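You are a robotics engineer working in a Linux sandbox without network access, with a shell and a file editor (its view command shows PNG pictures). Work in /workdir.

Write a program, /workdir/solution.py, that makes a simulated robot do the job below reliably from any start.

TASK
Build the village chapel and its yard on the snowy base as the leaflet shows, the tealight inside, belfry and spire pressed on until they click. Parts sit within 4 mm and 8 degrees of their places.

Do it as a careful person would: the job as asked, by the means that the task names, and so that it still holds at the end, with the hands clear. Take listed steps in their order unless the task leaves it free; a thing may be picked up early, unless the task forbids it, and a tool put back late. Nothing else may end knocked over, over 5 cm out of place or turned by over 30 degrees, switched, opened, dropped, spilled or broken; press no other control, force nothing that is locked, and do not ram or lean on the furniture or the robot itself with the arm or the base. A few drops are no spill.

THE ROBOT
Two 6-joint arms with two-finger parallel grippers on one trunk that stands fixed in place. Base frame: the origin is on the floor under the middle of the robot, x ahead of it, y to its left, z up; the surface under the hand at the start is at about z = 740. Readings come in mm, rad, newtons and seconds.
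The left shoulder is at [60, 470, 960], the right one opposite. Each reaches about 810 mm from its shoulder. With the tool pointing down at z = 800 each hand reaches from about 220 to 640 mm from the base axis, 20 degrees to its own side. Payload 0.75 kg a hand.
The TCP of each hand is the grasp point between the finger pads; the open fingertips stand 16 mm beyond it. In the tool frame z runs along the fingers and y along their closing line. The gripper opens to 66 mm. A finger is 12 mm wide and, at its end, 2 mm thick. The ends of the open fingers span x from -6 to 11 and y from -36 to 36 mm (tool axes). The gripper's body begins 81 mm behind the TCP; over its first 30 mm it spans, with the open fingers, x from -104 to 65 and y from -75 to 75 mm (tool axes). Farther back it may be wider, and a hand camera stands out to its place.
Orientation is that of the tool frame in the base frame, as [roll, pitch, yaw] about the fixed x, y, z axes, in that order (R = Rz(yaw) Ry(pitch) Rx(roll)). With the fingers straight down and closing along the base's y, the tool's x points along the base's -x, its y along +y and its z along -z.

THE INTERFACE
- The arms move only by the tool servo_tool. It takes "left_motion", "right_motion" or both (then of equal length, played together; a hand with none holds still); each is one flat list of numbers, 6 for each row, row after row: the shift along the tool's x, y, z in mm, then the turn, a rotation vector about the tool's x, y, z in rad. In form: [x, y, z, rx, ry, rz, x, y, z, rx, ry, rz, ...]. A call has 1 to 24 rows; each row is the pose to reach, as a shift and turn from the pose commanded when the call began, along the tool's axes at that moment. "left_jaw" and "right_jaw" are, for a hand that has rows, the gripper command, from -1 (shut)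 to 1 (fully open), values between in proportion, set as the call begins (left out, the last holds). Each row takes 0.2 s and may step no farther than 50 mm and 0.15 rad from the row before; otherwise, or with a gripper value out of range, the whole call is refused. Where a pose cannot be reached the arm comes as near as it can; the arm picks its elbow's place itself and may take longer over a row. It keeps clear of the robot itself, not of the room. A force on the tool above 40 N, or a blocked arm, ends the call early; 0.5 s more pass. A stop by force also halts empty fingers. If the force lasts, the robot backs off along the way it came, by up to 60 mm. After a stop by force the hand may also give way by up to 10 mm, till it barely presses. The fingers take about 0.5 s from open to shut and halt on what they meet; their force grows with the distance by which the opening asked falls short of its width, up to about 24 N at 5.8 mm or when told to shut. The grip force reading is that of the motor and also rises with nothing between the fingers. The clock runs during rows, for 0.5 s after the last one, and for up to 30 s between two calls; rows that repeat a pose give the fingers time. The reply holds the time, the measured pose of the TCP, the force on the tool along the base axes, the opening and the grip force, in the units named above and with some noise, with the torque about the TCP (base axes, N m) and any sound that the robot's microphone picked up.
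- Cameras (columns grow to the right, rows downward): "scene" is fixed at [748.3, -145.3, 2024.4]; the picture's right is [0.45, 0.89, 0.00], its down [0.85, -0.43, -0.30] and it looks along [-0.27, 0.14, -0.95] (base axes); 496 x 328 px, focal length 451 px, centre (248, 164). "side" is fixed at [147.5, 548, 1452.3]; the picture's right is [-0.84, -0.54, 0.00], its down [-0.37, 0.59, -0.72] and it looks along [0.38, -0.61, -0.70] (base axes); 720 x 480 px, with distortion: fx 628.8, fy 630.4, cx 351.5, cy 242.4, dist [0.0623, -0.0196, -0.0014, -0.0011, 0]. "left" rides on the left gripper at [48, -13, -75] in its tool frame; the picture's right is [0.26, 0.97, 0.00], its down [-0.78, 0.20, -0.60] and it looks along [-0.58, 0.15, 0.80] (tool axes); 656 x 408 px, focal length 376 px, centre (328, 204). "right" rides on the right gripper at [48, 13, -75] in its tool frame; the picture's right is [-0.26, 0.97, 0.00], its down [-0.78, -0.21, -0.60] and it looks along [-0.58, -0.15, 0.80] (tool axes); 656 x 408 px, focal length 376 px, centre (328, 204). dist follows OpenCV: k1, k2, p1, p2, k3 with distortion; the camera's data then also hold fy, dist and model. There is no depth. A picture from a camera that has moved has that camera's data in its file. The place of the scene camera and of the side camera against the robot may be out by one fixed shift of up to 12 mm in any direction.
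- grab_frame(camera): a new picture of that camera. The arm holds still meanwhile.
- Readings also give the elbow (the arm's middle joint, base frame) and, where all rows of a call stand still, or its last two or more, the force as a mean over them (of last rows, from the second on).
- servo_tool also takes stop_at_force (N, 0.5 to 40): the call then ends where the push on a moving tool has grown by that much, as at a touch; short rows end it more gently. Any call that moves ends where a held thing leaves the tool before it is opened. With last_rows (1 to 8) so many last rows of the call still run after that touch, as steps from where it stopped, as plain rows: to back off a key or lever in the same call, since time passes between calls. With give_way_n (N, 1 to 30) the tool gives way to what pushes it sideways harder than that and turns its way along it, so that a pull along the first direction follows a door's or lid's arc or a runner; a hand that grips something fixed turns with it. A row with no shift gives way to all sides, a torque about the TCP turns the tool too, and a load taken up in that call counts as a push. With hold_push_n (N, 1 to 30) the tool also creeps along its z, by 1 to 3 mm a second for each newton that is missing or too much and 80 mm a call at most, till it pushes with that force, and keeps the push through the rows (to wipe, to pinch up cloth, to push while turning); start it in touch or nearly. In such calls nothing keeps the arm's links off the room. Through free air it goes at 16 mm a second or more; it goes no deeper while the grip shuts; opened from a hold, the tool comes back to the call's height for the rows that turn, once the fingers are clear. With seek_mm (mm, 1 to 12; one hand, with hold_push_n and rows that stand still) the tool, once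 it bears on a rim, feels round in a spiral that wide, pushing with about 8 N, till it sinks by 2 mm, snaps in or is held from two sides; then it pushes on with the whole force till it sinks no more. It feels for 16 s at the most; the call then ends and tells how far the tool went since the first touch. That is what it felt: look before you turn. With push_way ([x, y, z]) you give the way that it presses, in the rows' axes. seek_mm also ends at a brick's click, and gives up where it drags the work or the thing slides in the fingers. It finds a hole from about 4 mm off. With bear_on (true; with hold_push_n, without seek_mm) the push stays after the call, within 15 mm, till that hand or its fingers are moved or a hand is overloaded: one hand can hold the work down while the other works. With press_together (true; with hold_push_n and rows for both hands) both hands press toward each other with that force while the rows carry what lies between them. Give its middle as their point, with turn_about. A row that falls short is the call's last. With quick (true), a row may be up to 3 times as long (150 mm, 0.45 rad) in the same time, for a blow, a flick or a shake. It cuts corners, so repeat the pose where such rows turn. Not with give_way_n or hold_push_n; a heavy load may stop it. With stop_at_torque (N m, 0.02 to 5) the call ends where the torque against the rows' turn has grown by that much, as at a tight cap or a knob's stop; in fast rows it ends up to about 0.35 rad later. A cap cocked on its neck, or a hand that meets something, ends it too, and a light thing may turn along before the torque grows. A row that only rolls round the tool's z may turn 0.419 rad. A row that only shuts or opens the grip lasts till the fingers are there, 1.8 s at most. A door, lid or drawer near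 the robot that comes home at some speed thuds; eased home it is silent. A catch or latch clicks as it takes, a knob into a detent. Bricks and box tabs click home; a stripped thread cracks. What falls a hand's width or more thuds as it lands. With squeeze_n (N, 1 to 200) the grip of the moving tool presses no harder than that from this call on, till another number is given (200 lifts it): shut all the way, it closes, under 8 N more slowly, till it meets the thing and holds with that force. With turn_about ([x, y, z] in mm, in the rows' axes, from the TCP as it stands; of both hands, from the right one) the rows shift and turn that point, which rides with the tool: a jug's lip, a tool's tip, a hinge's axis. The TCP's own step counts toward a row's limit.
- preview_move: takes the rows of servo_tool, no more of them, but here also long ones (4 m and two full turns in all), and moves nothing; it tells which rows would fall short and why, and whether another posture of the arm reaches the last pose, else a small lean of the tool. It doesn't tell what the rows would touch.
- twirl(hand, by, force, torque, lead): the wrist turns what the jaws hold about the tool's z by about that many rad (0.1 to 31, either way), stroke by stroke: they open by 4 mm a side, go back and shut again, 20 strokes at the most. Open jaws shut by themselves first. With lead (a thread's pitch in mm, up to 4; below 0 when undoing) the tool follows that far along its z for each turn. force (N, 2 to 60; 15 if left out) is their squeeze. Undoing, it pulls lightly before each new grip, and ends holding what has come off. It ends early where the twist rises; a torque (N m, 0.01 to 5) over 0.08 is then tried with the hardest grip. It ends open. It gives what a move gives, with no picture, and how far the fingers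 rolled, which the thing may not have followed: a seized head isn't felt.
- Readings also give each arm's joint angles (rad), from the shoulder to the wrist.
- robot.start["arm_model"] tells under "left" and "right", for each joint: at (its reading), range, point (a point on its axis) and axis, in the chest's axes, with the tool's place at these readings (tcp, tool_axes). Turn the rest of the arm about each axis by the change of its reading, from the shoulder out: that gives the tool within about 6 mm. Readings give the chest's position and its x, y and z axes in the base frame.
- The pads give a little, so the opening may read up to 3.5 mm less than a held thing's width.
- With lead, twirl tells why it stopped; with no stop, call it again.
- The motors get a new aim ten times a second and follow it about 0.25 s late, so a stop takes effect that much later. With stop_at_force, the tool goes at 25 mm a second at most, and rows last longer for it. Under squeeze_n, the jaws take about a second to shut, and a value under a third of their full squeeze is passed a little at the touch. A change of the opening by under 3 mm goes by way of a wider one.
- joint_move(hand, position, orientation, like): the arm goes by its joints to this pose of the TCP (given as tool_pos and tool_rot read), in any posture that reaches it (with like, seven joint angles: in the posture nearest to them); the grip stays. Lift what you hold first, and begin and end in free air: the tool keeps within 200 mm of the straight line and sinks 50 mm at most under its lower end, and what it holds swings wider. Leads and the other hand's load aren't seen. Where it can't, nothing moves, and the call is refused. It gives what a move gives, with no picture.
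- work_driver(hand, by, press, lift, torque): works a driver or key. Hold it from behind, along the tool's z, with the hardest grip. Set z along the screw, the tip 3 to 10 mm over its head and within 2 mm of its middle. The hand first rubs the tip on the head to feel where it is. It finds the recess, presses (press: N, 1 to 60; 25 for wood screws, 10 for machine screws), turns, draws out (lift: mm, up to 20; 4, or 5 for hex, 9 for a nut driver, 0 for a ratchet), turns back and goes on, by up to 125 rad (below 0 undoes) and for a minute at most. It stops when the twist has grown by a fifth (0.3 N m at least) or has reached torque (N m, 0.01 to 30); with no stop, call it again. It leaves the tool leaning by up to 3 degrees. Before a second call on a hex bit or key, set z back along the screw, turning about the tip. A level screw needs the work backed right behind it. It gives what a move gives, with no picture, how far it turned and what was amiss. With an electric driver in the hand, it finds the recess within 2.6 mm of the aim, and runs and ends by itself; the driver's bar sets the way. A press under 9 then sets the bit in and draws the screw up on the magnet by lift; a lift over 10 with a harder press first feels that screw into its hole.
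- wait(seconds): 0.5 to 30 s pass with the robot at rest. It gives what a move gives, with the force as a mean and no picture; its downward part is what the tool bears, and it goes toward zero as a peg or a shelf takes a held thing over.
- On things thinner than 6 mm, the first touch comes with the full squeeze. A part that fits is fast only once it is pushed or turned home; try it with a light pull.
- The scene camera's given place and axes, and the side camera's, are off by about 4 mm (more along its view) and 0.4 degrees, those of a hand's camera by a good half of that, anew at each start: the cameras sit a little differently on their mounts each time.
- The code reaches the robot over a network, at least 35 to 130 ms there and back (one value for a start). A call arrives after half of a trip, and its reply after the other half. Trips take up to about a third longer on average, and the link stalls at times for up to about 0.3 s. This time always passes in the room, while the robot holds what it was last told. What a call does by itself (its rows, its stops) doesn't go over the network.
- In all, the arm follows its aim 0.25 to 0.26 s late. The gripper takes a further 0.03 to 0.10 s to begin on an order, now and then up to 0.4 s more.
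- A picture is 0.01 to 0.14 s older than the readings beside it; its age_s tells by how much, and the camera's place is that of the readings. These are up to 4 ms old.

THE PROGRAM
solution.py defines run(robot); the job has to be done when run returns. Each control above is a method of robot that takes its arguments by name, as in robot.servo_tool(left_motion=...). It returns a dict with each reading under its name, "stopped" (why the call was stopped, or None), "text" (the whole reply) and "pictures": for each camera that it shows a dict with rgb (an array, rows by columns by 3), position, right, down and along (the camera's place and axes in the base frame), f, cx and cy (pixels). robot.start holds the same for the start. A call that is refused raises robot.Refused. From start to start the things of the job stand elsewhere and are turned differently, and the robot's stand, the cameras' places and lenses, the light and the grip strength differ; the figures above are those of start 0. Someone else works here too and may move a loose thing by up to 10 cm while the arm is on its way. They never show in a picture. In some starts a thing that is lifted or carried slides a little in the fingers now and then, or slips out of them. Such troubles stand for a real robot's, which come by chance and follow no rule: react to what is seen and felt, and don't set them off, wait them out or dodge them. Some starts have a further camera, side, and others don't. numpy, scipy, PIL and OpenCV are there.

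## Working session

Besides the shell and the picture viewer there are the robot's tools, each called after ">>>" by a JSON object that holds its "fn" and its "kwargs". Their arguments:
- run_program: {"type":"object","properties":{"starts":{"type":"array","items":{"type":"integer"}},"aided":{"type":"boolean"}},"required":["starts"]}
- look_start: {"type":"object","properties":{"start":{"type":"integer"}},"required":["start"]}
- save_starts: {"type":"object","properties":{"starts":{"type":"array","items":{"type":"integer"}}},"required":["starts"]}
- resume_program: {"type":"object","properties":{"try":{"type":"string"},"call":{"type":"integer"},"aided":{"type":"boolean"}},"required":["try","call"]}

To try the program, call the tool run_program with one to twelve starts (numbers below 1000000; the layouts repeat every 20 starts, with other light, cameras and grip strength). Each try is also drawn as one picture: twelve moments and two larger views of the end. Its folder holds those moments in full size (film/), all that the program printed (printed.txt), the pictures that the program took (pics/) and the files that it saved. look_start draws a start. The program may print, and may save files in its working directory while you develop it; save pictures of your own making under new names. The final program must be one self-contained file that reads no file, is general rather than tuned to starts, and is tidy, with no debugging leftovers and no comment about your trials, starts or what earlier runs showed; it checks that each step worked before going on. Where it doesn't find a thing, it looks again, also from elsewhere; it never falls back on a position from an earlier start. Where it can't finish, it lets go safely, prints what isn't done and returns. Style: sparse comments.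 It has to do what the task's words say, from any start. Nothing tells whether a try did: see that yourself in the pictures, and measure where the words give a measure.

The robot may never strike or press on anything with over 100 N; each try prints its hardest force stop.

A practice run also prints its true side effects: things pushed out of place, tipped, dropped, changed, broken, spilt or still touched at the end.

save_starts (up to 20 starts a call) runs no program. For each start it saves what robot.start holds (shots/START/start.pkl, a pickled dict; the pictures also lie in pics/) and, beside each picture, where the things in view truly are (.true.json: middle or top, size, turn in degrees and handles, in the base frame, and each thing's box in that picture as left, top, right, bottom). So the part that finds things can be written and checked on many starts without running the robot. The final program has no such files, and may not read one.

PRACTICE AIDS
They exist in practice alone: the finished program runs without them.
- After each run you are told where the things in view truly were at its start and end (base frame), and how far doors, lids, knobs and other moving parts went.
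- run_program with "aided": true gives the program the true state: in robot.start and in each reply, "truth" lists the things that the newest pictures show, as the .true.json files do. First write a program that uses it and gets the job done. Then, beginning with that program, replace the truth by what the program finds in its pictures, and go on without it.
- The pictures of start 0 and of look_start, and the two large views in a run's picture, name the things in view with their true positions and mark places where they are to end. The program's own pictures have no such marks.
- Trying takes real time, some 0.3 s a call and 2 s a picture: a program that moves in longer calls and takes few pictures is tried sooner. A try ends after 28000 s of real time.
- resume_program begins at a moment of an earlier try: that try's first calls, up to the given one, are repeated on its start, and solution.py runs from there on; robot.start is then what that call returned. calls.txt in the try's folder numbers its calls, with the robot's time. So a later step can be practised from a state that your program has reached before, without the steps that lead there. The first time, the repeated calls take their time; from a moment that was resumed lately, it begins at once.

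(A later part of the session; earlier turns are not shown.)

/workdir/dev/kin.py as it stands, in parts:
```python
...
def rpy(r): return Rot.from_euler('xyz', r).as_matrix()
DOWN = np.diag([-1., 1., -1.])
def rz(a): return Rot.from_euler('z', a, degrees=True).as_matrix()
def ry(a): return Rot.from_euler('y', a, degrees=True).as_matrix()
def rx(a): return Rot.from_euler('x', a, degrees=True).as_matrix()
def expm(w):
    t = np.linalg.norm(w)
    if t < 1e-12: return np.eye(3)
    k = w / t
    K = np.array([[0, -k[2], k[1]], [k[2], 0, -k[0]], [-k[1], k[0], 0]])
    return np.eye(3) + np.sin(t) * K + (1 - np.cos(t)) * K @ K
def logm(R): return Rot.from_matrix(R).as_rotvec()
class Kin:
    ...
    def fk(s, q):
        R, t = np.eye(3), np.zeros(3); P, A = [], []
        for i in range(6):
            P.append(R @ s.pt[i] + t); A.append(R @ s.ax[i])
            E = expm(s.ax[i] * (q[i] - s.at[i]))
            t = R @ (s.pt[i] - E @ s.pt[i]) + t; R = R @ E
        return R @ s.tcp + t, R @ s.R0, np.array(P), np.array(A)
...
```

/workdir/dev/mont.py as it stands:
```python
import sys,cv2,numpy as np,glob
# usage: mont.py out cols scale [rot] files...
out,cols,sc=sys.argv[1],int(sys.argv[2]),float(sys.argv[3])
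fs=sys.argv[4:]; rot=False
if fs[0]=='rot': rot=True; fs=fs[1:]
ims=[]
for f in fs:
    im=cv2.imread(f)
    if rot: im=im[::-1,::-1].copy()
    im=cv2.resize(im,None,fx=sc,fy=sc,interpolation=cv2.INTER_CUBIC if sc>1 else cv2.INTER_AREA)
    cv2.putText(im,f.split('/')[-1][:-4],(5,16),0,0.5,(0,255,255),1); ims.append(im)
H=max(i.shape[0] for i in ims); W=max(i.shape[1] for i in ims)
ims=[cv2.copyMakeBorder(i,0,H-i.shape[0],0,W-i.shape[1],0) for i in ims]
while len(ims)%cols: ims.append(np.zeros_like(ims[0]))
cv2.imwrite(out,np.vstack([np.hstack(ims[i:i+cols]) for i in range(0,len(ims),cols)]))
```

```bash
cd /workdir; cat > dev/t2.py <<'E'
import pickle,sys; sys.path.insert(0,'dev')
from kin import *
np.set_printoptions(suppress=True,precision=1,linewidth=220)
for s in (0,1):
  st=pickle.load(open(f'shots/{s}/start.pkl','rb'))
  K=Kin(st,'right')
  log=pickle.load(open(f'runs/004_start{s}/out.pkl','rb'))
  for i,(tag,qc,r) in enumerate(log):
    q=np.array(r['right_joint angles'])[[0,1,3,4,5,6]]
    p,R,P,A=K.fk(q)
    J=np.vstack([np.cross(A,p-P).T/1000,A.T])
    tau=J.T@np.r_[r['right_wrist_force'],r['right_torque']]
    if (s==0 and (i%2==0 or 'dith' in tag)) or (s==1 and ('dith' in tag or i%10==0)):
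        print(s,tag,(1000*(qc-log[0 if tag[0]=='f' else 47][1]))[0].round(), 'err',1000*(q-qc),'tau',np.array2string(tau,precision=2),'fk',p-r['right_tool_pos'],r['time'])
E
python3 dev/t2.py
```

```text
0 far_hyst 0.0 err [  2.1 -11.2   9.5   9.3   4.5  -3.8] tau [ 0.03  0.27  1.49 -0.01  1.03 -0.  ] fk [-0.2  0.2  0.1] 3.0
0 far_hyst 12.0 err [ -1.9 -11.2   7.5  -0.7  -0.5  -1.8] tau [ 0.12  0.52  1.56 -0.02  0.91 -0.02] fk [-0.  -0.2  0. ] 4.9
0 far_hyst 24.0 err [ -2.9 -12.2   8.5   1.3  -3.5  -5.8] tau [0.52 0.81 2.27 0.09 1.29 0.  ] fk [0.1 0.  0.7] 6.5
0 far_hyst 36.0 err [ -4.9 -14.2  12.5  10.3  -3.5 -11.8] tau [ 0.01  0.66  1.85 -0.07  1.07 -0.05] fk [-0.3 -0.  -0.1] 8.1
0 far_hyst 48.0 err [ -4.9 -13.2  10.5   7.3  -3.5  -6.8] tau [-0.16  0.03  1.53 -0.05  1.03  0.  ] fk [ 0.8 -0.7 -0.1] 9.8
0 far_hyst 60.0 err [ -5.9 -13.2  11.5   9.3  -6.5  -8.8] tau [ 0.22 -0.05  1.49 -0.03  1.04 -0.05] fk [ 0.6 -0.3  0.6] 11.4
0 far_hyst 48.0 err [ 2.1  0.8 -2.5  9.3  5.5  0.2] tau [-0.15 -0.3  -0.25  0.02 -0.04  0.04] fk [ 0.   0.  -0.4] 13.1
0 far_hyst 36.0 err [ 2.1 12.8 -8.5  8.3  7.5  0.2] tau [ 0.18 -0.5  -1.23  0.08 -0.69  0.04] fk [-0.  -0.5 -0.2] 14.8
0 far_hyst 24.0 err [  4.1  24.8 -10.5   8.3   8.5   7.2] tau [ 0.21 -0.02 -1.26  0.12 -0.89  0.03] fk [-0.5  0.1 -0.9] 16.5
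0 far_hyst 12.0 err [ 4.1 32.8 -3.5 10.3  3.5 -3.8] tau [ 0.12 -0.26 -2.03  0.08 -1.3   0.04] fk [-0.7  0.4 -0.4] 18.1
0 far_hyst 0.0 err [ 3.1 34.8 -8.5  8.3  8.5  1.2] tau [ 0.38 -0.31 -1.82  0.15 -1.12  0.05] fk [ 0.2 -0.6 -0.6] 19.8
0 far_hyst -12.0 err [ 3.1 33.8 -9.5  8.3 11.5  6.2] tau [-0.07  0.66 -0.9   0.03 -0.77  0.05] fk [ 0.3 -0.4  0.8] 21.4
0 far_hyst -24.0 err [  3.1  35.8 -11.5  11.3  13.5  -4.8] tau [ 0.38  0.64 -1.33  0.05 -0.99 -0.01] fk [-0.7 -0.  -0.1] 23.1
0 far_hyst -36.0 err [ 3.1 33.8 -7.5 14.3  9.5 -6.8] tau [ 0.29  0.35 -1.45  0.07 -1.    0.01] fk [-0.6  0.3 -0. ] 24.7
0 far_hyst -48.0 err [ 1.1 33.8 -7.5 17.3  5.5 -4.8] tau [-0.09  0.11 -1.66  0.01 -1.08  0.03] fk [0.1 0.1 0.7] 26.4
0 far_hyst -60.0 err [ 2.1 31.8 -3.5  8.3  3.5  0.2] tau [ 0.74  0.36 -1.51  0.14 -1.01  0.03] fk [ 0.2 -0.7 -0.2] 28.2
0 far_hyst -48.0 err [-4.9 17.8 10.5 10.3 -4.5 -8.8] tau [ 0.28  1.03  0.59 -0.01  0.14 -0.05] fk [-0.1 -0.5  0.3] 29.9
0 far_hyst -36.0 err [-3.9  5.8 16.5  9.3 -9.5 -9.8] tau [-0.65  1.12  1.61 -0.13  0.74 -0.03] fk [-0.5  0.4  0.2] 31.5
0 far_hyst -24.0 err [ -3.9  -6.2   6.5  13.3   6.5 -11.8] tau [ 0.17  0.57  1.64  0.05  0.95 -0.  ] fk [-1.   0.2 -0.8] 33.2
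0 far_hyst -12.0 err [ -3.9 -13.2   5.5   6.3   1.5  -7.8] tau [-0.77  0.24  1.88 -0.19  1.17 -0.04] fk [ 0.1 -0.1  1. ] 34.9
0 far_hyst 0.0 err [ -1.9 -14.2   9.5   6.3  -0.5  -5.8] tau [ 0.26  0.59  1.85  0.02  1.07 -0.02] fk [-0.3  0.4  0.3] 36.5
0 far_dith0.03_1 0.0 err [ 0.1 -4.2 -1.5  4.3 10.5  1.2] tau [ 0.26 -0.17  0.71  0.05  0.54  0.  ] fk [-0.4 -0.2  0.2] 42.0
0 far_dith0.03_2 0.0 err [ 0.1  4.8 -1.5  9.3  8.5 -5.8] tau [0.52 0.25 0.58 0.1  0.35 0.  ] fk [ 0.1 -0.2 -0.1] 47.4
0 far_dith0.05_1 0.0 err [0.1 4.8 0.5 6.3 1.5 3.2] tau [-0.08 -0.42 -0.97 -0.03 -0.5   0.  ] fk [-0.3 -0.   0.2] 52.8
0 far_dith0.05_2 0.0 err [ 0.1  7.8  0.5  8.3  3.5 -0.8] tau [ 0.16 -0.22 -0.47 -0.01 -0.27 -0.02] fk [-0.3  0.   0.9] 58.2
0 far_dith0.07_1 0.0 err [0.1 7.8 2.5 6.3 4.5 1.2] tau [0.19 1.17 1.57 0.08 0.73 0.04] fk [-0.5  0.2  0.6] 63.7
0 far_dith0.07_2 0.0 err [-1.9  9.8  2.5  9.3 -0.5 -0.8] tau [-0.06 -0.16 -0.05  0.01 -0.06  0.03] fk [ 0.2 -0.1  0.5] 69.1
0 near_hyst 6.0 err [ -6.3  11.8   2.6   3.4  -3.6 -10.5] tau [ 0.02  0.49 -0.34  0.03 -0.53  0.03] fk [ 0.2 -0.4  0.1] 73.2
0 near_hyst 18.0 err [-2.3 -0.2  6.6  0.4 -0.6 -1.5] tau [ 0.19  0.39  0.98  0.03  0.38 -0.03] fk [-0.2 -0.4 -0.4] 74.8
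0 near_hyst 30.0 err [ -2.3 -12.2  11.6   0.4  -5.6  -1.5] tau [ 0.26  0.27  1.42  0.07  0.74 -0.03] fk [-0.1 -0.4 -0.3] 76.5
0 near_hyst 42.0 err [ -3.3 -15.2   5.6   2.4  -1.6  -4.5] tau [0.14 0.58 1.87 0.01 0.9  0.03] fk [ 0.1 -0.  -0.2] 78.1
0 near_hyst 54.0 err [ -5.3 -18.2  12.6   3.4  -8.6  -4.5] tau [-0.14  0.27  1.83 -0.13  1.03 -0.  ] fk [-0.3 -0.4 -0.4] 79.8
0 near_hyst 54.0 err [  3.7 -11.2   3.6   4.4   0.4   1.5] tau [0.22 0.06 0.59 0.13 0.46 0.04] fk [-0.2 -0.  -0.3] 81.4
0 near_hyst 42.0 err [-0.3  0.8 -4.4  6.4  0.4 -2.5] tau [ 0.24  0.02 -0.72  0.17 -0.4   0.02] fk [ 0.1 -0.3 -0. ] 83.0
0 near_hyst 30.0 err [ 3.7 12.8 -8.4  2.4  3.4  4.5] tau [ 0.3  -0.21 -1.48  0.21 -0.85 -0.  ] fk [-0.4  0.4  0.1] 84.7
0 near_hyst 18.0 err [ 2.7 22.8 -9.4  4.4  8.4  2.5] tau [ 0.29 -0.06 -1.65  0.19 -1.01 -0.  ] fk [ 0.1 -0.5 -0.4] 86.3
0 near_hyst 6.0 err [ 0.7 18.8 -5.4  3.4  1.4 -3.5] tau [ 0.28  0.17 -1.61  0.14 -1.07 -0.01] fk [ 0.  -0.5  0. ] 88.0
0 near_hyst -6.0 err [ 0.7 20.8 -9.4 10.4  4.4 -1.5] tau [-0.07 -0.01 -1.57  0.05 -1.05  0.05] fk [-0.   0.4  0.4] 89.6
0 near_hyst -18.0 err [ 0.7 21.8 -7.4 10.4  6.4 -3.5] tau [ 0.11  0.18 -1.53  0.04 -1.03  0.01] fk [ 0.  -0.5 -0.3] 91.2
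0 near_hyst -30.0 err [ 0.7 23.8 -8.4 10.4  5.4 -5.5] tau [ 0.23  0.24 -1.6   0.14 -1.1   0.02] fk [-0.1 -0.4 -0.4] 92.9
0 near_hyst -42.0 err [ 3.7 19.8 -5.4  3.4  3.4  4.5] tau [-0.15  0.26 -1.63 -0.09 -1.1   0.01] fk [ 0.2 -0.2  0. ] 94.5
0 near_hyst -54.0 err [ 5.7 21.8 -8.4  2.4  5.4  0.5] tau [ 0.22 -0.06 -1.92  0.09 -1.16  0.03] fk [ 0.1 -0.   0.1] 96.2
0 near_hyst -54.0 err [-1.3 12.8  2.6  2.4 -6.6 -4.5] tau [-0.49  0.07 -1.16 -0.23 -0.68 -0.  ] fk [-0.1  0.2  0.1] 97.9
0 near_hyst -42.0 err [-1.3  0.8 12.6  1.4 -6.6 -2.5] tau [ 0.1   0.46  0.83  0.01  0.26 -0.03] fk [-0.6 -0.1 -0.7] 99.5
0 near_hyst -30.0 err [ -5.3 -11.2   8.6   5.4  -2.6 -10.5] tau [-0.21  0.43  1.68 -0.11  0.81 -0.03] fk [ 0.3 -0.2 -0. ] 101.2
0 near_hyst -18.0 err [ -1.3 -20.2  11.6  -1.6  -7.6  -5.5] tau [-0.06 -0.06  1.21 -0.09  0.75 -0.04] fk [-0.1 -0.1  0.5] 102.8
0 near_hyst -6.0 err [ -2.3 -21.2  15.6   2.4  -9.6  -5.5] tau [ 0.06  0.4   1.82 -0.04  0.93 -0.03] fk [-0.4 -0.5 -0.2] 104.4
0 near_dith0.03_1 0.0 err [ -1.3 -10.2   2.6   2.4  -1.6  -0.5] tau [-0.08 -0.2   0.3   0.03  0.21  0.03] fk [-0.  -0.4  0.2] 110.7
0 near_dith0.03_2 0.0 err [-0.3 -6.2  0.6  2.4 -1.6 -2.5] tau [-0.23 -0.08 -0.14 -0.05  0.05  0.01] fk [ 0.2 -0.1 -0.1] 116.1
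0 near_dith0.05_1 0.0 err [-0.3 -5.2  2.6  1.4 -1.6 -0.5] tau [0.01 0.3  0.37 0.03 0.04 0.02] fk [ 0.2 -0.3  0.7] 121.5
0 near_dith0.05_2 0.0 err [-1.3  0.8  2.6  4.4  0.4 -2.5] tau [-0.05  0.18  0.43  0.01  0.27  0.02] fk [-0.3 -0.1 -0.3] 127.0
0 near_dith0.07_1 0.0 err [-0.3  0.8  2.6  4.4 -1.6 -6.5] tau [ 0.15  0.01 -0.64  0.1  -0.35  0.01] fk [-0.4 -0.5 -0.4] 132.4
0 near_dith0.07_2 0.0 err [ 1.7 -1.2  2.6  2.4  2.4 -2.5] tau [ 0.09  0.01 -0.19  0.05 -0.06 -0.01] fk [-0.2 -0.4  0.2] 137.8
1 far_hyst 0.0 err [ -2.1 -13.1  12.1  20.3   2.6 -17.5] tau [0.62 0.43 1.53 0.12 1.01 0.01] fk [0.2 0.2 0.3] 3.2
1 far_hyst 60.0 err [ -1.1 -12.1   4.1  -2.7  -0.4   0.5] tau [ 0.15  0.42  1.51 -0.03  0.93 -0.02] fk [0.4 0.3 0.6] 11.1
1 far_hyst 0.0 err [ 1.9 36.9 -8.9 11.3  5.6 -5.5] tau [ 0.36  0.28 -1.63  0.09 -1.13  0.01] fk [0.6 0.3 0.9] 18.9
1 far_hyst -60.0 err [ 1.9 35.9 -9.9 15.3  9.6 -3.5] tau [ 0.16  0.44 -1.68  0.01 -1.17  0.01] fk [0.3 0.  0.2] 26.9
1 far_hyst 0.0 err [ -2.1 -15.1  12.1   2.3  -4.4  -0.5] tau [-0.03  0.27  1.66 -0.03  1.01 -0.02] fk [-0.   0.2  0.4] 35.0
1 far_dith0.03_1 0.0 err [-0.1 -5.1 -3.9 11.3  5.6 -5.5] tau [ 0.6  -0.4  -0.43  0.08 -0.14 -0.03] fk [0.  0.1 0.8] 40.4
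1 far_dith0.03_2 0.0 err [-0.1  3.9 -8.9  2.3  5.6  3.5] tau [ 0.35 -0.15 -0.25  0.07 -0.12  0.  ] fk [0.3 0.1 0.3] 45.7
1 far_dith0.05_1 0.0 err [-2.1  5.9 -5.9  9.3 11.6 -5.5] tau [-0.35  0.4   1.17 -0.05  0.76  0.02] fk [ 0.7 -0.1  0.9] 51.1
1 far_dith0.05_2 0.0 err [-0.1 10.9 -3.9  6.3  5.6 -0.5] tau [-0.44  0.32  0.23 -0.06  0.08  0.03] fk [0.2 0.3 0.5] 56.5
1 far_dith0.07_1 0.0 err [-0.1 10.9 -1.9  8.3  2.6 -2.5] tau [-0.51 -0.22 -0.37 -0.07 -0.18  0.01] fk [-0.2  0.4 -0. ] 61.9
1 far_dith0.07_2 0.0 err [-0.1 10.9  1.1  9.3  4.6 -5.5] tau [ 0.24  1.12  1.69 -0.01  0.8  -0.04] fk [-0.1  0.7  0.6] 67.3
1 near_hyst 18.0 err [-5.6 -1.3  6.1  2.4 -0.  -8.4] tau [ 0.1   0.91  1.38 -0.06  0.42 -0.05] fk [0.3 0.2 0.5] 72.8
1 near_hyst 42.0 err [ -0.6   2.7 -11.9   8.4   8.   -4.4] tau [ 0.03 -0.15 -0.84  0.15 -0.46  0.07] fk [0.3 0.2 0.7] 80.7
1 near_hyst -18.0 err [ 2.4 22.7 -8.9  5.4  5.   1.6] tau [ 0.32  0.21 -1.36  0.19 -0.9   0.04] fk [ 0.4 -0.   0.1] 88.6
1 near_hyst -42.0 err [-3.6  3.7  6.1  1.4 -1.  -7.4] tau [ 0.01  0.84  1.27 -0.07  0.36 -0.04] fk [ 0.2  0.1 -0.4] 96.5
1 near_dith0.03_1 0.0 err [-1.6 -7.3 -0.9  6.4  3.  -6.4] tau [-0.22 -0.02  0.09 -0.12  0.16 -0.02] fk [0.2 0.4 0.3] 107.4
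1 near_dith0.03_2 0.0 err [-1.6 -0.3  2.1  6.4  1.  -4.4] tau [ 0.06  0.29  0.23 -0.05  0.03 -0.03] fk [0.2 0.5 0.4] 112.8
1 near_dith0.05_1 0.0 err [-0.6 -0.3 -2.9  2.4  3.  -6.4] tau [-0.3   0.01  0.28 -0.16  0.18  0.  ] fk [0.6 0.  0.5] 118.2
1 near_dith0.05_2 0.0 err [-1.6  1.7 -0.9  6.4  3.  -7.4] tau [ 0.29 -0.28  0.04  0.12  0.04  0.01] fk [ 0.1 -0.  -0.2] 123.5
1 near_dith0.07_1 0.0 err [-0.6  2.7 -0.9  4.4  1.  -6.4] tau [-0.29 -0.14 -0.35 -0.13 -0.11 -0.01] fk [-0.   0.   0.1] 128.9
1 near_dith0.07_2 0.0 err [ 1.4  2.7  2.1  6.4  1.  -2.4] tau [ 0.07  0.08 -0.46  0.05 -0.25 -0.02] fk [ 0.3 -0.2  0. ] 134.3
```

```bash
cd /workdir; cat > dev/arm1.py <<'E'
import pickle
SH = {'left': np.array([60., 470, 960]), 'right': np.array([60., -470, 960])}
def ik6(side, p, R, near=None):
    """analytic, elbow up, wrist bent either way"""
    sg = -1 if side == 'left' else 1
    w = p - 200 * R[:, 2] - SH[side]
    a = np.arctan2(w[1], w[0]); r = np.hypot(w[0], w[1]); d = np.hypot(r, w[2])
    L1, L2, off = np.hypot(59.55, 300), 300., np.arctan2(59.55, 300)
    c = (d * d - L1 * L1 - L2 * L2) / (2 * L1 * L2)
    if abs(c) > 1: return None
    e = np.arccos(c)
    q2 = np.arctan2(r, w[2]) - np.arctan2(L2 * np.sin(e), L1 + L2 * np.cos(e)) - off
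    q3 = e + off
    M = (expm(np.array([0, 0, a])) @ expm(np.array([0, q2 + q3, 0]))).T @ R
    out = []
    for s in (1, -1):
        q5 = s * np.arccos(np.clip(M[2, 2], -1, 1))
        q4 = np.arctan2(s * M[1, 2], s * M[0, 2]); q6 = np.arctan2(s * M[2, 1], -s * M[2, 0])
        q = np.array([sg * a, q2, q3, sg * q4, q5, sg * q6])
        if q2 < 1.2 and abs(q4) < 3.0 and abs(q6) < 3.0 and -1.8 < q5 < 2.17 and q3 < 3.0: out.append(q)
    if not out: return None
    near = np.array([0, 0, 0, 0, 1, 0]) if near is None else near
    return min(out, key=lambda q: np.abs(q - near).sum())
class Arm:
    def __init__(s, robot, side):
        s.robot, s.side = robot, side
        s.K = Kin(robot.start, side)
        s.p = np.array(robot.start[side + '_tool_pos']); s.R = rpy(robot.start[side + '_tool_rot'])
        s.q = s.K.at.copy()
        pic = robot.start['pictures'][side]
        s.Rc = s.R.T @ np.array([pic['right'], pic['down'], pic['along']]).T
        s.pc = s.R.T @ (pic['position'] - s.p)
    def ori(s, p, tilt, yaw):
        a = np.degrees(np.arctan2(p[1] - SH[s.side][1], p[0] - 60))
        return rz(a) @ ry(-tilt) @ rz(yaw - a) @ DOWN
    def send(s, poses, **kw):
        for k in range(0, len(poses), 24):
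            ps = poses[k:k + 24]
            rows = [np.r_[s.R.T @ (p - s.p), logm(s.R.T @ R)] for p, R in ps]
            r = s.robot.servo_tool(**{s.side + '_motion': [float(x) for x in np.ravel(rows)]}, **kw)
            s.p, s.R = ps[-1]
            if r['stopped']: print('STOP', r['stopped'], r['text'][:600])
        s.q = ik6(s.side, s.p, s.R, s.q) if ik6(s.side, s.p, s.R, s.q) is not None else s.q
        s.r = r
        return r
    def goq(s, q, **kw):
        for n in range(1, 200):
            ps = [(s.p, s.R)] + [s.K.fk(s.q + (q - s.q) * (i + 1) / n)[:2] for i in range(n)]
            if all(np.linalg.norm(a[0] - b[0]) < 40 and np.linalg.norm(logm(a[1].T @ b[1])) < 0.14 for a, b in zip(ps, ps[1:])): break
        s.q = q
        return s.send(ps[1:] + ps[-1:], **kw)
    def go(s, p, R, **kw):
        q = ik6(s.side, np.array(p, float), R, s.q)
        if q is None: print('unreachable', p); return
        return s.goq(q, **kw)
    def lin(s, p, R, step=20, **kw):
        p = np.array(p, float); w = logm(s.R.T @ R)
        n = int(max(1, np.ceil(np.linalg.norm(p - s.p) / step), np.ceil(np.linalg.norm(w) / 0.1)))
        return s.send([(s.p + (p - s.p) * (i + 1) / n, s.R @ expm(w * (i + 1) / n)) for i in range(n)], **kw)
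    def jaw(s, v, **kw):
        return s.send([(s.p, s.R)] * 4, **{s.side + '_jaw': v}, **kw)
    def view(s, T, az, el, dist, zmin=880):
        """camera at azimuth/elevation from the target T"""
        v = np.array([np.cos(np.radians(el)) * np.cos(np.radians(az)), np.cos(np.radians(el)) * np.sin(np.radians(az)), np.sin(np.radians(el))])
        best = None
        for dd in (0, 20, 40, 60, 90):
            c = np.array(T) + (dist + dd) * v
            x = np.cross([0.01, 0, 1], v); x /= np.linalg.norm(x)
            for roll in range(0, 360, 10):
                C = np.array([x, np.cross(-v, x), -v]).T @ rz(roll)
                R = C @ s.Rc.T; p = c - R @ s.pc
                q = ik6(s.side, p, R)
                if q is None or abs(q[3]) > 1.6 or q[4] < 0.2: continue
                pts = np.array([[x, y, z] for x in (-110, 70) for y in (-75, 75) for z in (-81, -160)] + [[0, 36, 16], [0, -36, 16]]) @ R.T + p
                if pts[:, 2].min() < zmin or (pts[:, 0] - 0.75 * (pts[:, 2] - 740)).max() > 630: continue
                cost = abs(q[3]) + 0.3 * abs(q[5] - s.q[5]) - min(q[2], 0.8)
                if best is None or cost < best[0]: best = (cost, q)
            if best: break
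        if best is None: print('no view', T, az, el); return False
        s.goq(best[1]); return True
E
cat > dev/m3.py <<'E'
def run(robot):
    L, Rr = Arm(robot, 'left'), Arm(robot, 'right')
    out = []
    def snap(c, tag):
        r = robot.grab_frame(camera=c); out.append((tag, c, r['pictures'][c], L.r, Rr.r)); return r
    L.go([330, 330, 1050], DOWN)
    Rr.go([330, -330, 1050], DOWN)
    tr = {t['name']: t for t in robot.start['truth']}
    B = np.array(tr['snowy base']['centre']); B[2] = 760
    def views(A, T, lst, tag, zmin=880):
        for az, el, d in lst:
            if A.view(T, az, el, d, zmin): snap(A.side, f'{tag}_{az}_{el}_{d}')
    views(Rr, B, [(-130, 85, 400), (-130, 60, 300), (-170, 50, 300), (-90, 55, 300)], 'base')
    for dx, dy in ((0, 30), (-50, 60), (-50, -60), (50, -70)):
        views(Rr, B + [dx, dy, 0], [(-130, 75, 190)], f'base{dx}_{dy}', 850)
    T = np.array(tr['snowy roof']['centre'])
    views(Rr, T, [(180, 85, 220), (180, 50, 200), (-90, 45, 200), (-135, 40, 200), (90, 60, 200)], 'roof', 860)
    T = np.array([420, -220, 760.])
    views(Rr, T, [(180, 85, 200), (-90, 50, 180), (-135, 45, 180), (0, 55, 180)], 'small', 860)
    views(Rr, np.array(tr['battery tealight']['centre']), [(-90, 40, 150), (180, 40, 150)], 'tea', 800)
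    views(Rr, np.array(tr['street lantern']['centre']), [(180, 80, 200), (180, 35, 200), (0, 50, 200)], 'lantern', 860)
    views(Rr, np.array(tr['snowman']['centre']), [(-130, 70, 200), (180, 35, 180)], 'snowman', 830)
    Rr.go([330, -330, 1050], DOWN)
    T = np.array(tr['door gable']['centre'])
    views(L, T, [(180, 85, 220), (180, 50, 200), (135, 45, 200), (90, 45, 200)], 'gable')
    T = np.array(tr['chapel wall']['centre']) - [60, 0, 0]
    views(L, T, [(180, 85, 220), (180, 40, 180), (135, 40, 180), (90, 40, 200)], 'wall', 820)
    views(L, T - [120, 0, 15], [(180, 85, 160), (180, 40, 150), (135, 40, 150)], 'fence', 800)
    views(L, np.array(tr['snowman']['centre']), [(180, 35, 150), (90, 40, 150)], 'snowmanL', 820)
    pickle.dump(out, open('out.pkl', 'wb'))
E
cat dev/kin.py dev/arm1.py dev/m3.py > solution.py
```

```text
(no output)
```

>>> {"fn": "run_program", "kwargs": {"starts": [19], "aided": true}}

```text
start 19: the program ran to its end; ended at 118 s after 78 calls; force stops 0; side effects: none; picture: runs/005_start19/film.png
truly, at the start (base frame, mm): snowy base middle [524.0, -17.0, 750.0], turned -90.0 degrees; battery tealight middle [368.0, -200.0, 761.0], turned -100.0 degrees; door gable middle [545.0, 201.0, 804.0], turned -93.0 degrees; window gable middle [584.0, 199.0, 804.0], turned -93.0 degrees; chapel wall middle [467.0, 205.0, 778.0], turned -93.0 degrees; chapel wall middle [506.0, 203.0, 778.0], turned -93.0 degrees; snowy roof middle [565.0, -238.0, 784.0], turned -93.0 degrees; picket fence middle [311.0, 214.0, 766.0], turned -93.0 degrees; picket fence middle [350.0, 212.0, 766.0], turned -93.0 degrees; picket fence middle [389.0, 210.0, 766.0], turned -93.0 degrees; picket fence middle [428.0, 208.0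, 766.0], turned -93.0 degrees; snowman middle [293.0, 92.0, 776.0], turned -87.0 degrees; brush tree middle [296.0, 32.0, 781.0], turned -87.0 degrees; brush tree middle [299.0, -28.0, 781.0], turned -87.0 degrees; street lantern middle [302.0, -88.0, 790.0], turned -87.0 degrees; tall brush tree middle [305.0, -148.0, 796.0], turned -87.0 degrees
truly, at the end (base frame, mm): snowy base middle [524.0, -17.0, 750.0], turned -90.0 degrees; battery tealight middle [368.0, -200.0, 761.0], turned -100.0 degrees; door gable middle [545.0, 201.0, 804.0], turned -93.0 degrees; window gable middle [584.0, 199.0, 804.0], turned -93.0 degrees; chapel wall middle [467.0, 205.0, 778.0], turned -93.0 degrees; chapel wall middle [506.0, 203.0, 778.0], turned -93.0 degrees; snowy roof middle [565.0, -238.0, 784.0], turned -93.0 degrees; picket fence middle [311.0, 214.0, 766.0], turned -93.0 degrees; picket fence middle [350.0, 212.0, 766.0], turned -93.0 degrees; picket fence middle [389.0, 210.0, 766.0], turned -93.0 degrees; picket fence middle [428.0, 208.0, 766.0], turned -93.0 degrees; snowman middle [293.0, 92.0, 776.0], turned -87.0 degrees; brush tree middle [296.0, 32.0, 781.0], turned -87.0 degrees; brush tree middle [299.0, -28.0, 781.0], turned -87.0 degrees; street lantern middle [302.0, -88.0, 790.0], turned -87.0 degrees; tall brush tree middle [305.0, -148.0, 796.0], turned -87.0 degrees
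```

```bash
cd /workdir; cat > dev/dump.py <<'E'
import pickle,sys,cv2,os
d=sys.argv[1]
out=pickle.load(open(d+'/out.pkl','rb')); os.makedirs(d+'/v',exist_ok=True)
for i,o in enumerate(out):
    cv2.imwrite(f'{d}/v/{i:02d}_{o[0]}.png',o[2]['rgb'][:,:,::-1])
print(len(out))
E
python3 dev/dump.py runs/005_start19; ls runs/005_start19/v
```

```text
37
00_base_-130_85_400.png
01_base_-130_60_300.png
02_base_-170_50_300.png
03_base_-90_55_300.png
04_base0_30_-130_75_190.png
05_base-50_60_-130_75_190.png
06_base-50_-60_-130_75_190.png
07_base50_-70_-130_75_190.png
08_roof_180_85_220.png
09_roof_180_50_200.png
10_roof_-90_45_200.png
11_roof_-135_40_200.png
12_roof_90_60_200.png
13_small_180_85_200.png
14_small_-90_50_180.png
15_small_-135_45_180.png
16_small_0_55_180.png
17_tea_-90_40_150.png
18_tea_180_40_150.png
19_lantern_180_80_200.png
20_lantern_180_35_200.png
21_lantern_0_50_200.png
22_snowman_-130_70_200.png
23_snowman_180_35_180.png
24_gable_180_85_220.png
25_gable_180_50_200.png
26_gable_135_45_200.png
27_gable_90_45_200.png
28_wall_180_85_220.png
29_wall_180_40_180.png
30_wall_135_40_180.png
31_wall_90_40_200.png
32_fence_180_85_160.png
33_fence_180_40_150.png
34_fence_135_40_150.png
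35_snowmanL_180_35_150.png
36_snowmanL_90_40_150.png
```

```bash
cd /workdir; python3 dev/mont.py view/a.png 4 0.6 $(ls runs/005_start19/v/*.png | head -20);  python3 dev/mont.py view/b.png 4 0.6 $(ls runs/005_start19/v/*.png | tail -17)
```

```text
(no output)
```

View /workdir/view/a.png

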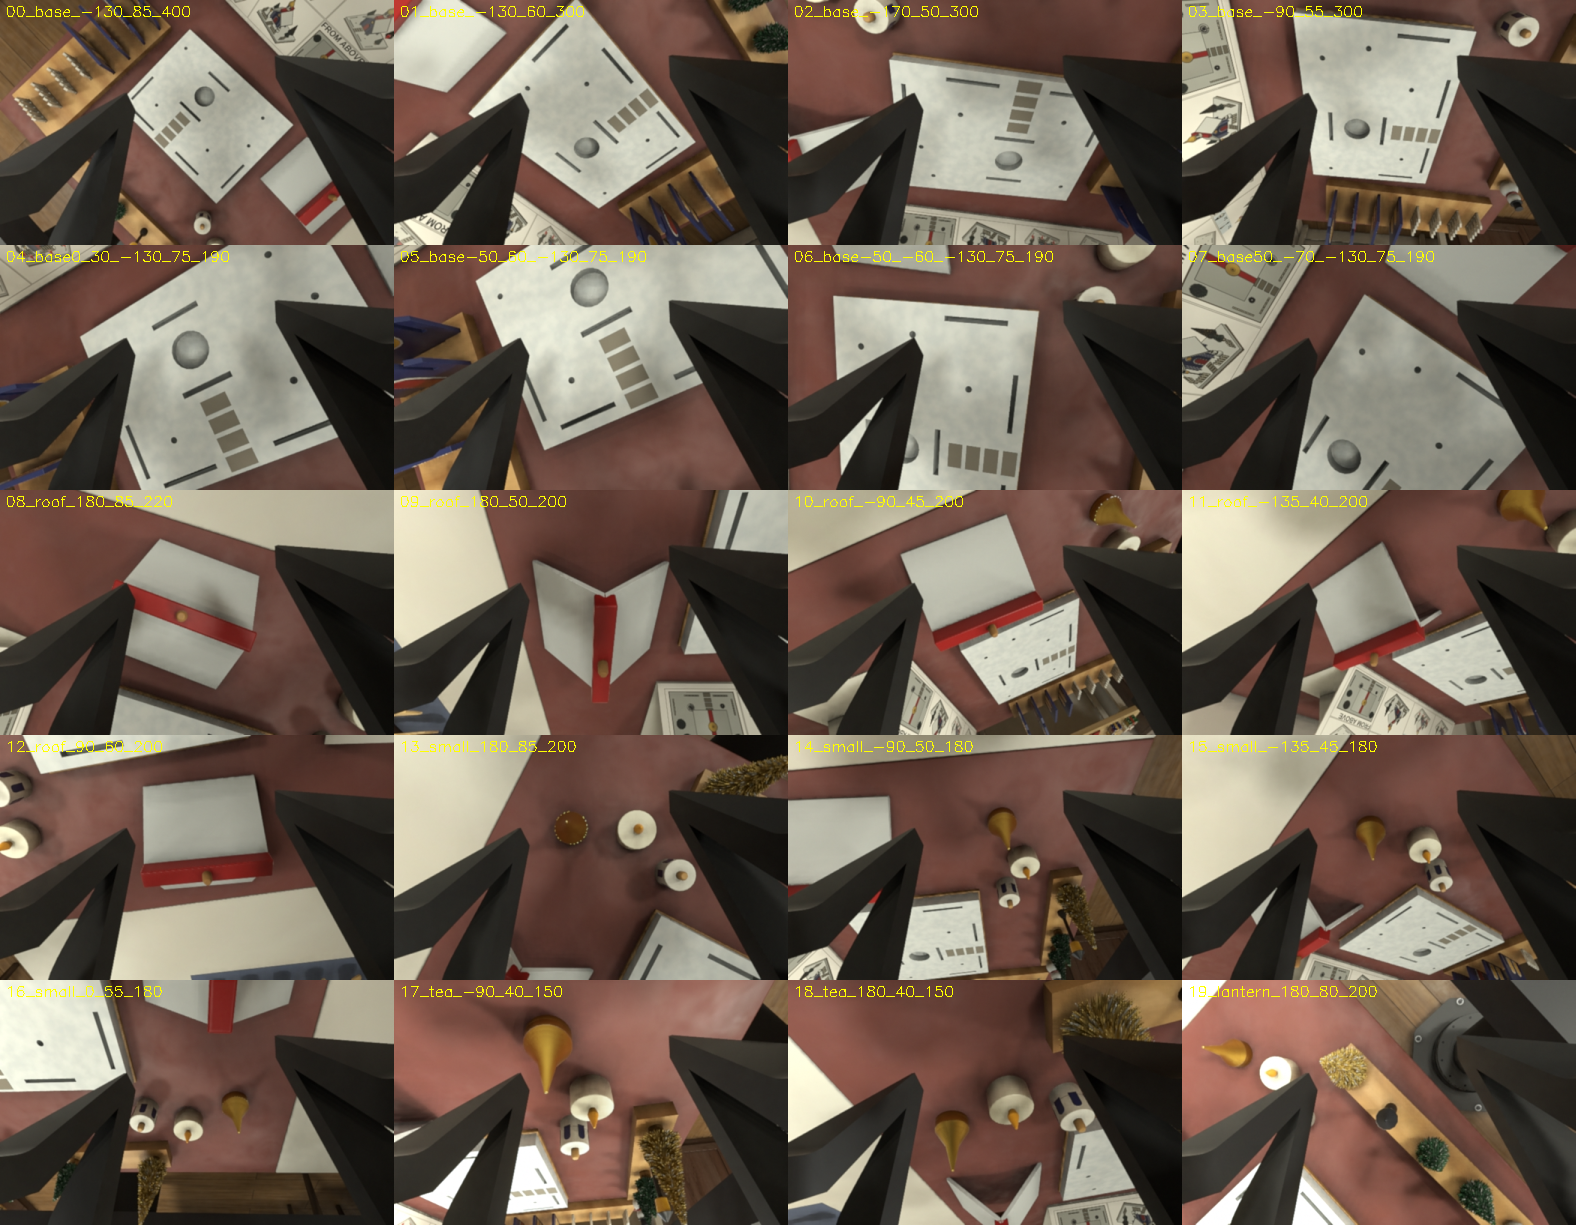

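View /workdir/view/b.png

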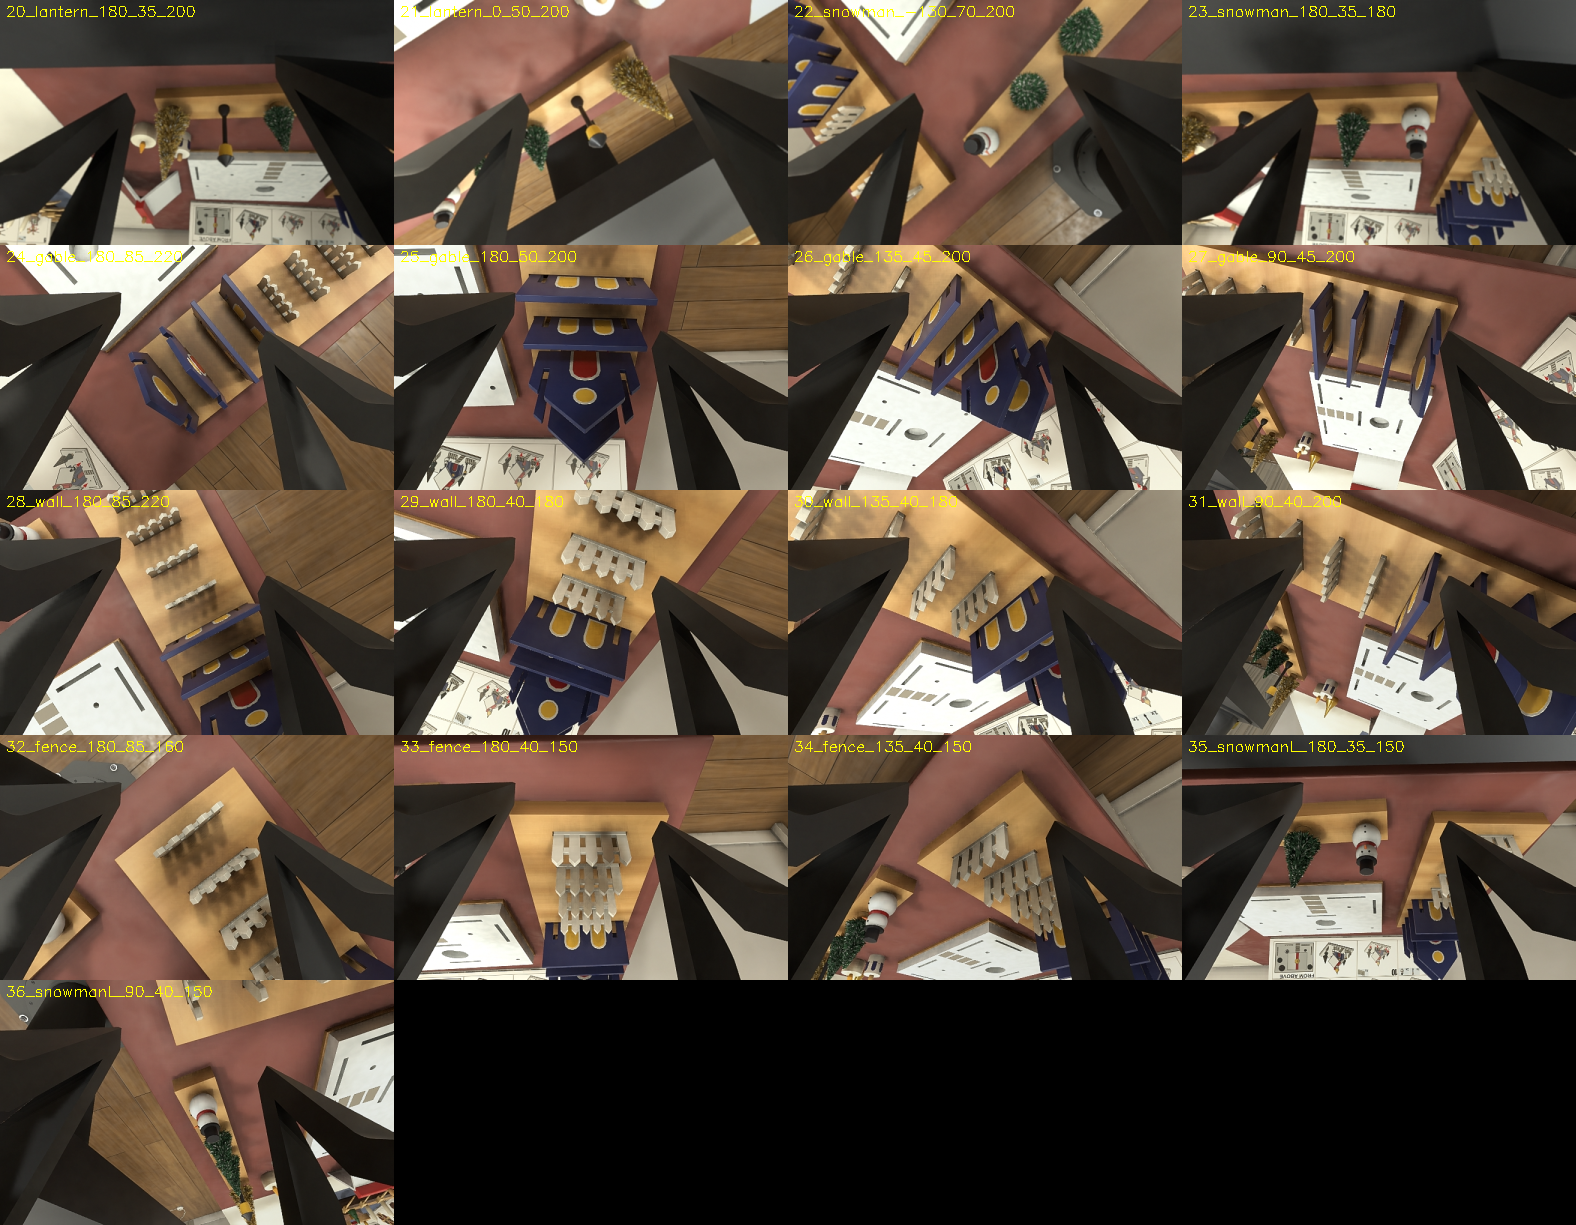

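```bash
cd /workdir; cat > dev/m4.py <<'E'
def run(robot):
    L, Rr = Arm(robot, 'left'), Arm(robot, 'right')
    out = []
    def snap(c, tag):
        r = robot.grab_frame(camera=c); out.append((tag, c, r['pictures'][c], L.r, Rr.r)); return r
    L.go([330, 330, 1050], DOWN)
    Rr.go([330, -330, 1050], DOWN)
    P = np.array([400., -120, 960])
    Rr.go(P, DOWN)
    L.view(P + [0, 0, 90], 95, 12, 360, 900)
    for j in (1, -1):
        Rr.jaw(j)
        for a in (-90, -45, 0, 45, 90, 135, 180)[::j]:
            Rr.go(P, rz(a) @ DOWN); snap('left', f'g{j}_{a}')
    Rr.jaw(1)
    Rr.go([400, -60, 1010], rx(70) @ rz(90) @ DOWN); snap('left', 'front')
    Rr.jaw(-1); snap('left', 'frontshut')
    Rr.go([330, -330, 1050], DOWN)
    L.go([330, 330, 1050], DOWN)
    L.go([400, 250, 1100], ry(-50) @ DOWN); Rr.go([400, -250, 1100], ry(-50) @ DOWN)
    for j in (1, 0.5, 0, -0.5, -0.85, -1):
        L.jaw(j); Rr.jaw(j); snap('left', f'fl{j}'); snap('right', f'fr{j}')
        print(j, L.r['left_finger_gap'], Rr.r['right_finger_gap'], Rr.r['right_grip_force'])
    pickle.dump(out, open('out.pkl', 'wb'))
E
cat dev/kin.py dev/arm1.py dev/m4.py > solution.py
```

```text
(no output)
```

>>> {"fn": "run_program", "kwargs": {"starts": [0], "aided": true}}

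```text
start 0: the program ran to its end; ended at 90 s after 68 calls; force stops 0; side effects: none; picture: runs/006_start0/film.png
truly, at the start (base frame, mm): snowy base middle [546.0, -9.0, 750.0], turned -91.0 degrees; battery tealight middle [302.0, -249.0, 761.0], turned -97.0 degrees; door gable middle [563.0, 200.0, 804.0], turned -90.0 degrees; window gable middle [602.0, 200.0, 804.0], turned -90.0 degrees; chapel wall middle [485.0, 199.0, 778.0], turned -90.0 degrees; chapel wall middle [524.0, 199.0, 778.0], turned -90.0 degrees; snowy roof middle [549.0, -228.0, 784.0], turned -96.0 degrees; picket fence middle [329.0, 198.0, 766.0], turned -90.0 degrees; picket fence middle [368.0, 198.0, 766.0], turned -90.0 degrees; picket fence middle [407.0, 198.0, 766.0], turned -90.0 degrees; picket fence middle [446.0, 199.0, 766.0], turned -90.0 degrees; snowman middle [330.0, 57.0, 776.0], turned -77.0 degrees; brush tree middle [343.0, -1.0, 781.0], turned -77.0 degrees; brush tree middle [357.0, -60.0, 781.0], turned -77.0 degrees; street lantern middle [370.0, -118.0, 790.0], turned -77.0 degrees; tall brush tree middle [384.0, -177.0, 796.0], turned -77.0 degrees
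truly, at the end (base frame, mm): snowy base middle [546.0, -9.0, 750.0], turned -91.0 degrees; battery tealight middle [302.0, -249.0, 761.0], turned -97.0 degrees; door gable middle [563.0, 200.0, 804.0], turned -90.0 degrees; window gable middle [602.0, 200.0, 804.0], turned -90.0 degrees; chapel wall middle [485.0, 199.0, 778.0], turned -90.0 degrees; chapel wall middle [524.0, 199.0, 778.0], turned -90.0 degrees; snowy roof middle [549.0, -228.0, 784.0], turned -96.0 degrees; picket fence middle [329.0, 198.0, 766.0], turned -90.0 degrees; picket fence middle [368.0, 198.0, 766.0], turned -90.0 degrees; picket fence middle [407.0, 198.0, 766.0], turned -90.0 degrees; picket fence middle [446.0, 199.0, 766.0], turned -90.0 degrees; snowman middle [330.0, 57.0, 776.0], turned -77.0 degrees; brush tree middle [343.0, -1.0, 781.0], turned -77.0 degrees; brush tree middle [357.0, -60.0, 781.0], turned -77.0 degrees; street lantern middle [370.0, -118.0, 790.0], turned -77.0 degrees; tall brush tree middle [384.0, -177.0, 796.0], turned -77.0 degrees
1 66.1 65.8 0.0
0.5 50.0 49.4 0.1
0 32.7 32.8 0.0
-0.5 16.1 16.7 0.0
-0.85 3.7 5.4 0.0
-1 0.0 0.2 17.2
```

```bash
cd /workdir; python3 dev/dump.py runs/006_start0; python3 dev/mont.py view/a.png 4 0.6 rot $(ls runs/006_start0/v/*.png | head -16);  python3 dev/mont.py view/b.png 4 0.6 $(ls runs/006_start0/v/*.png | tail -12)
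```

```text
28
```

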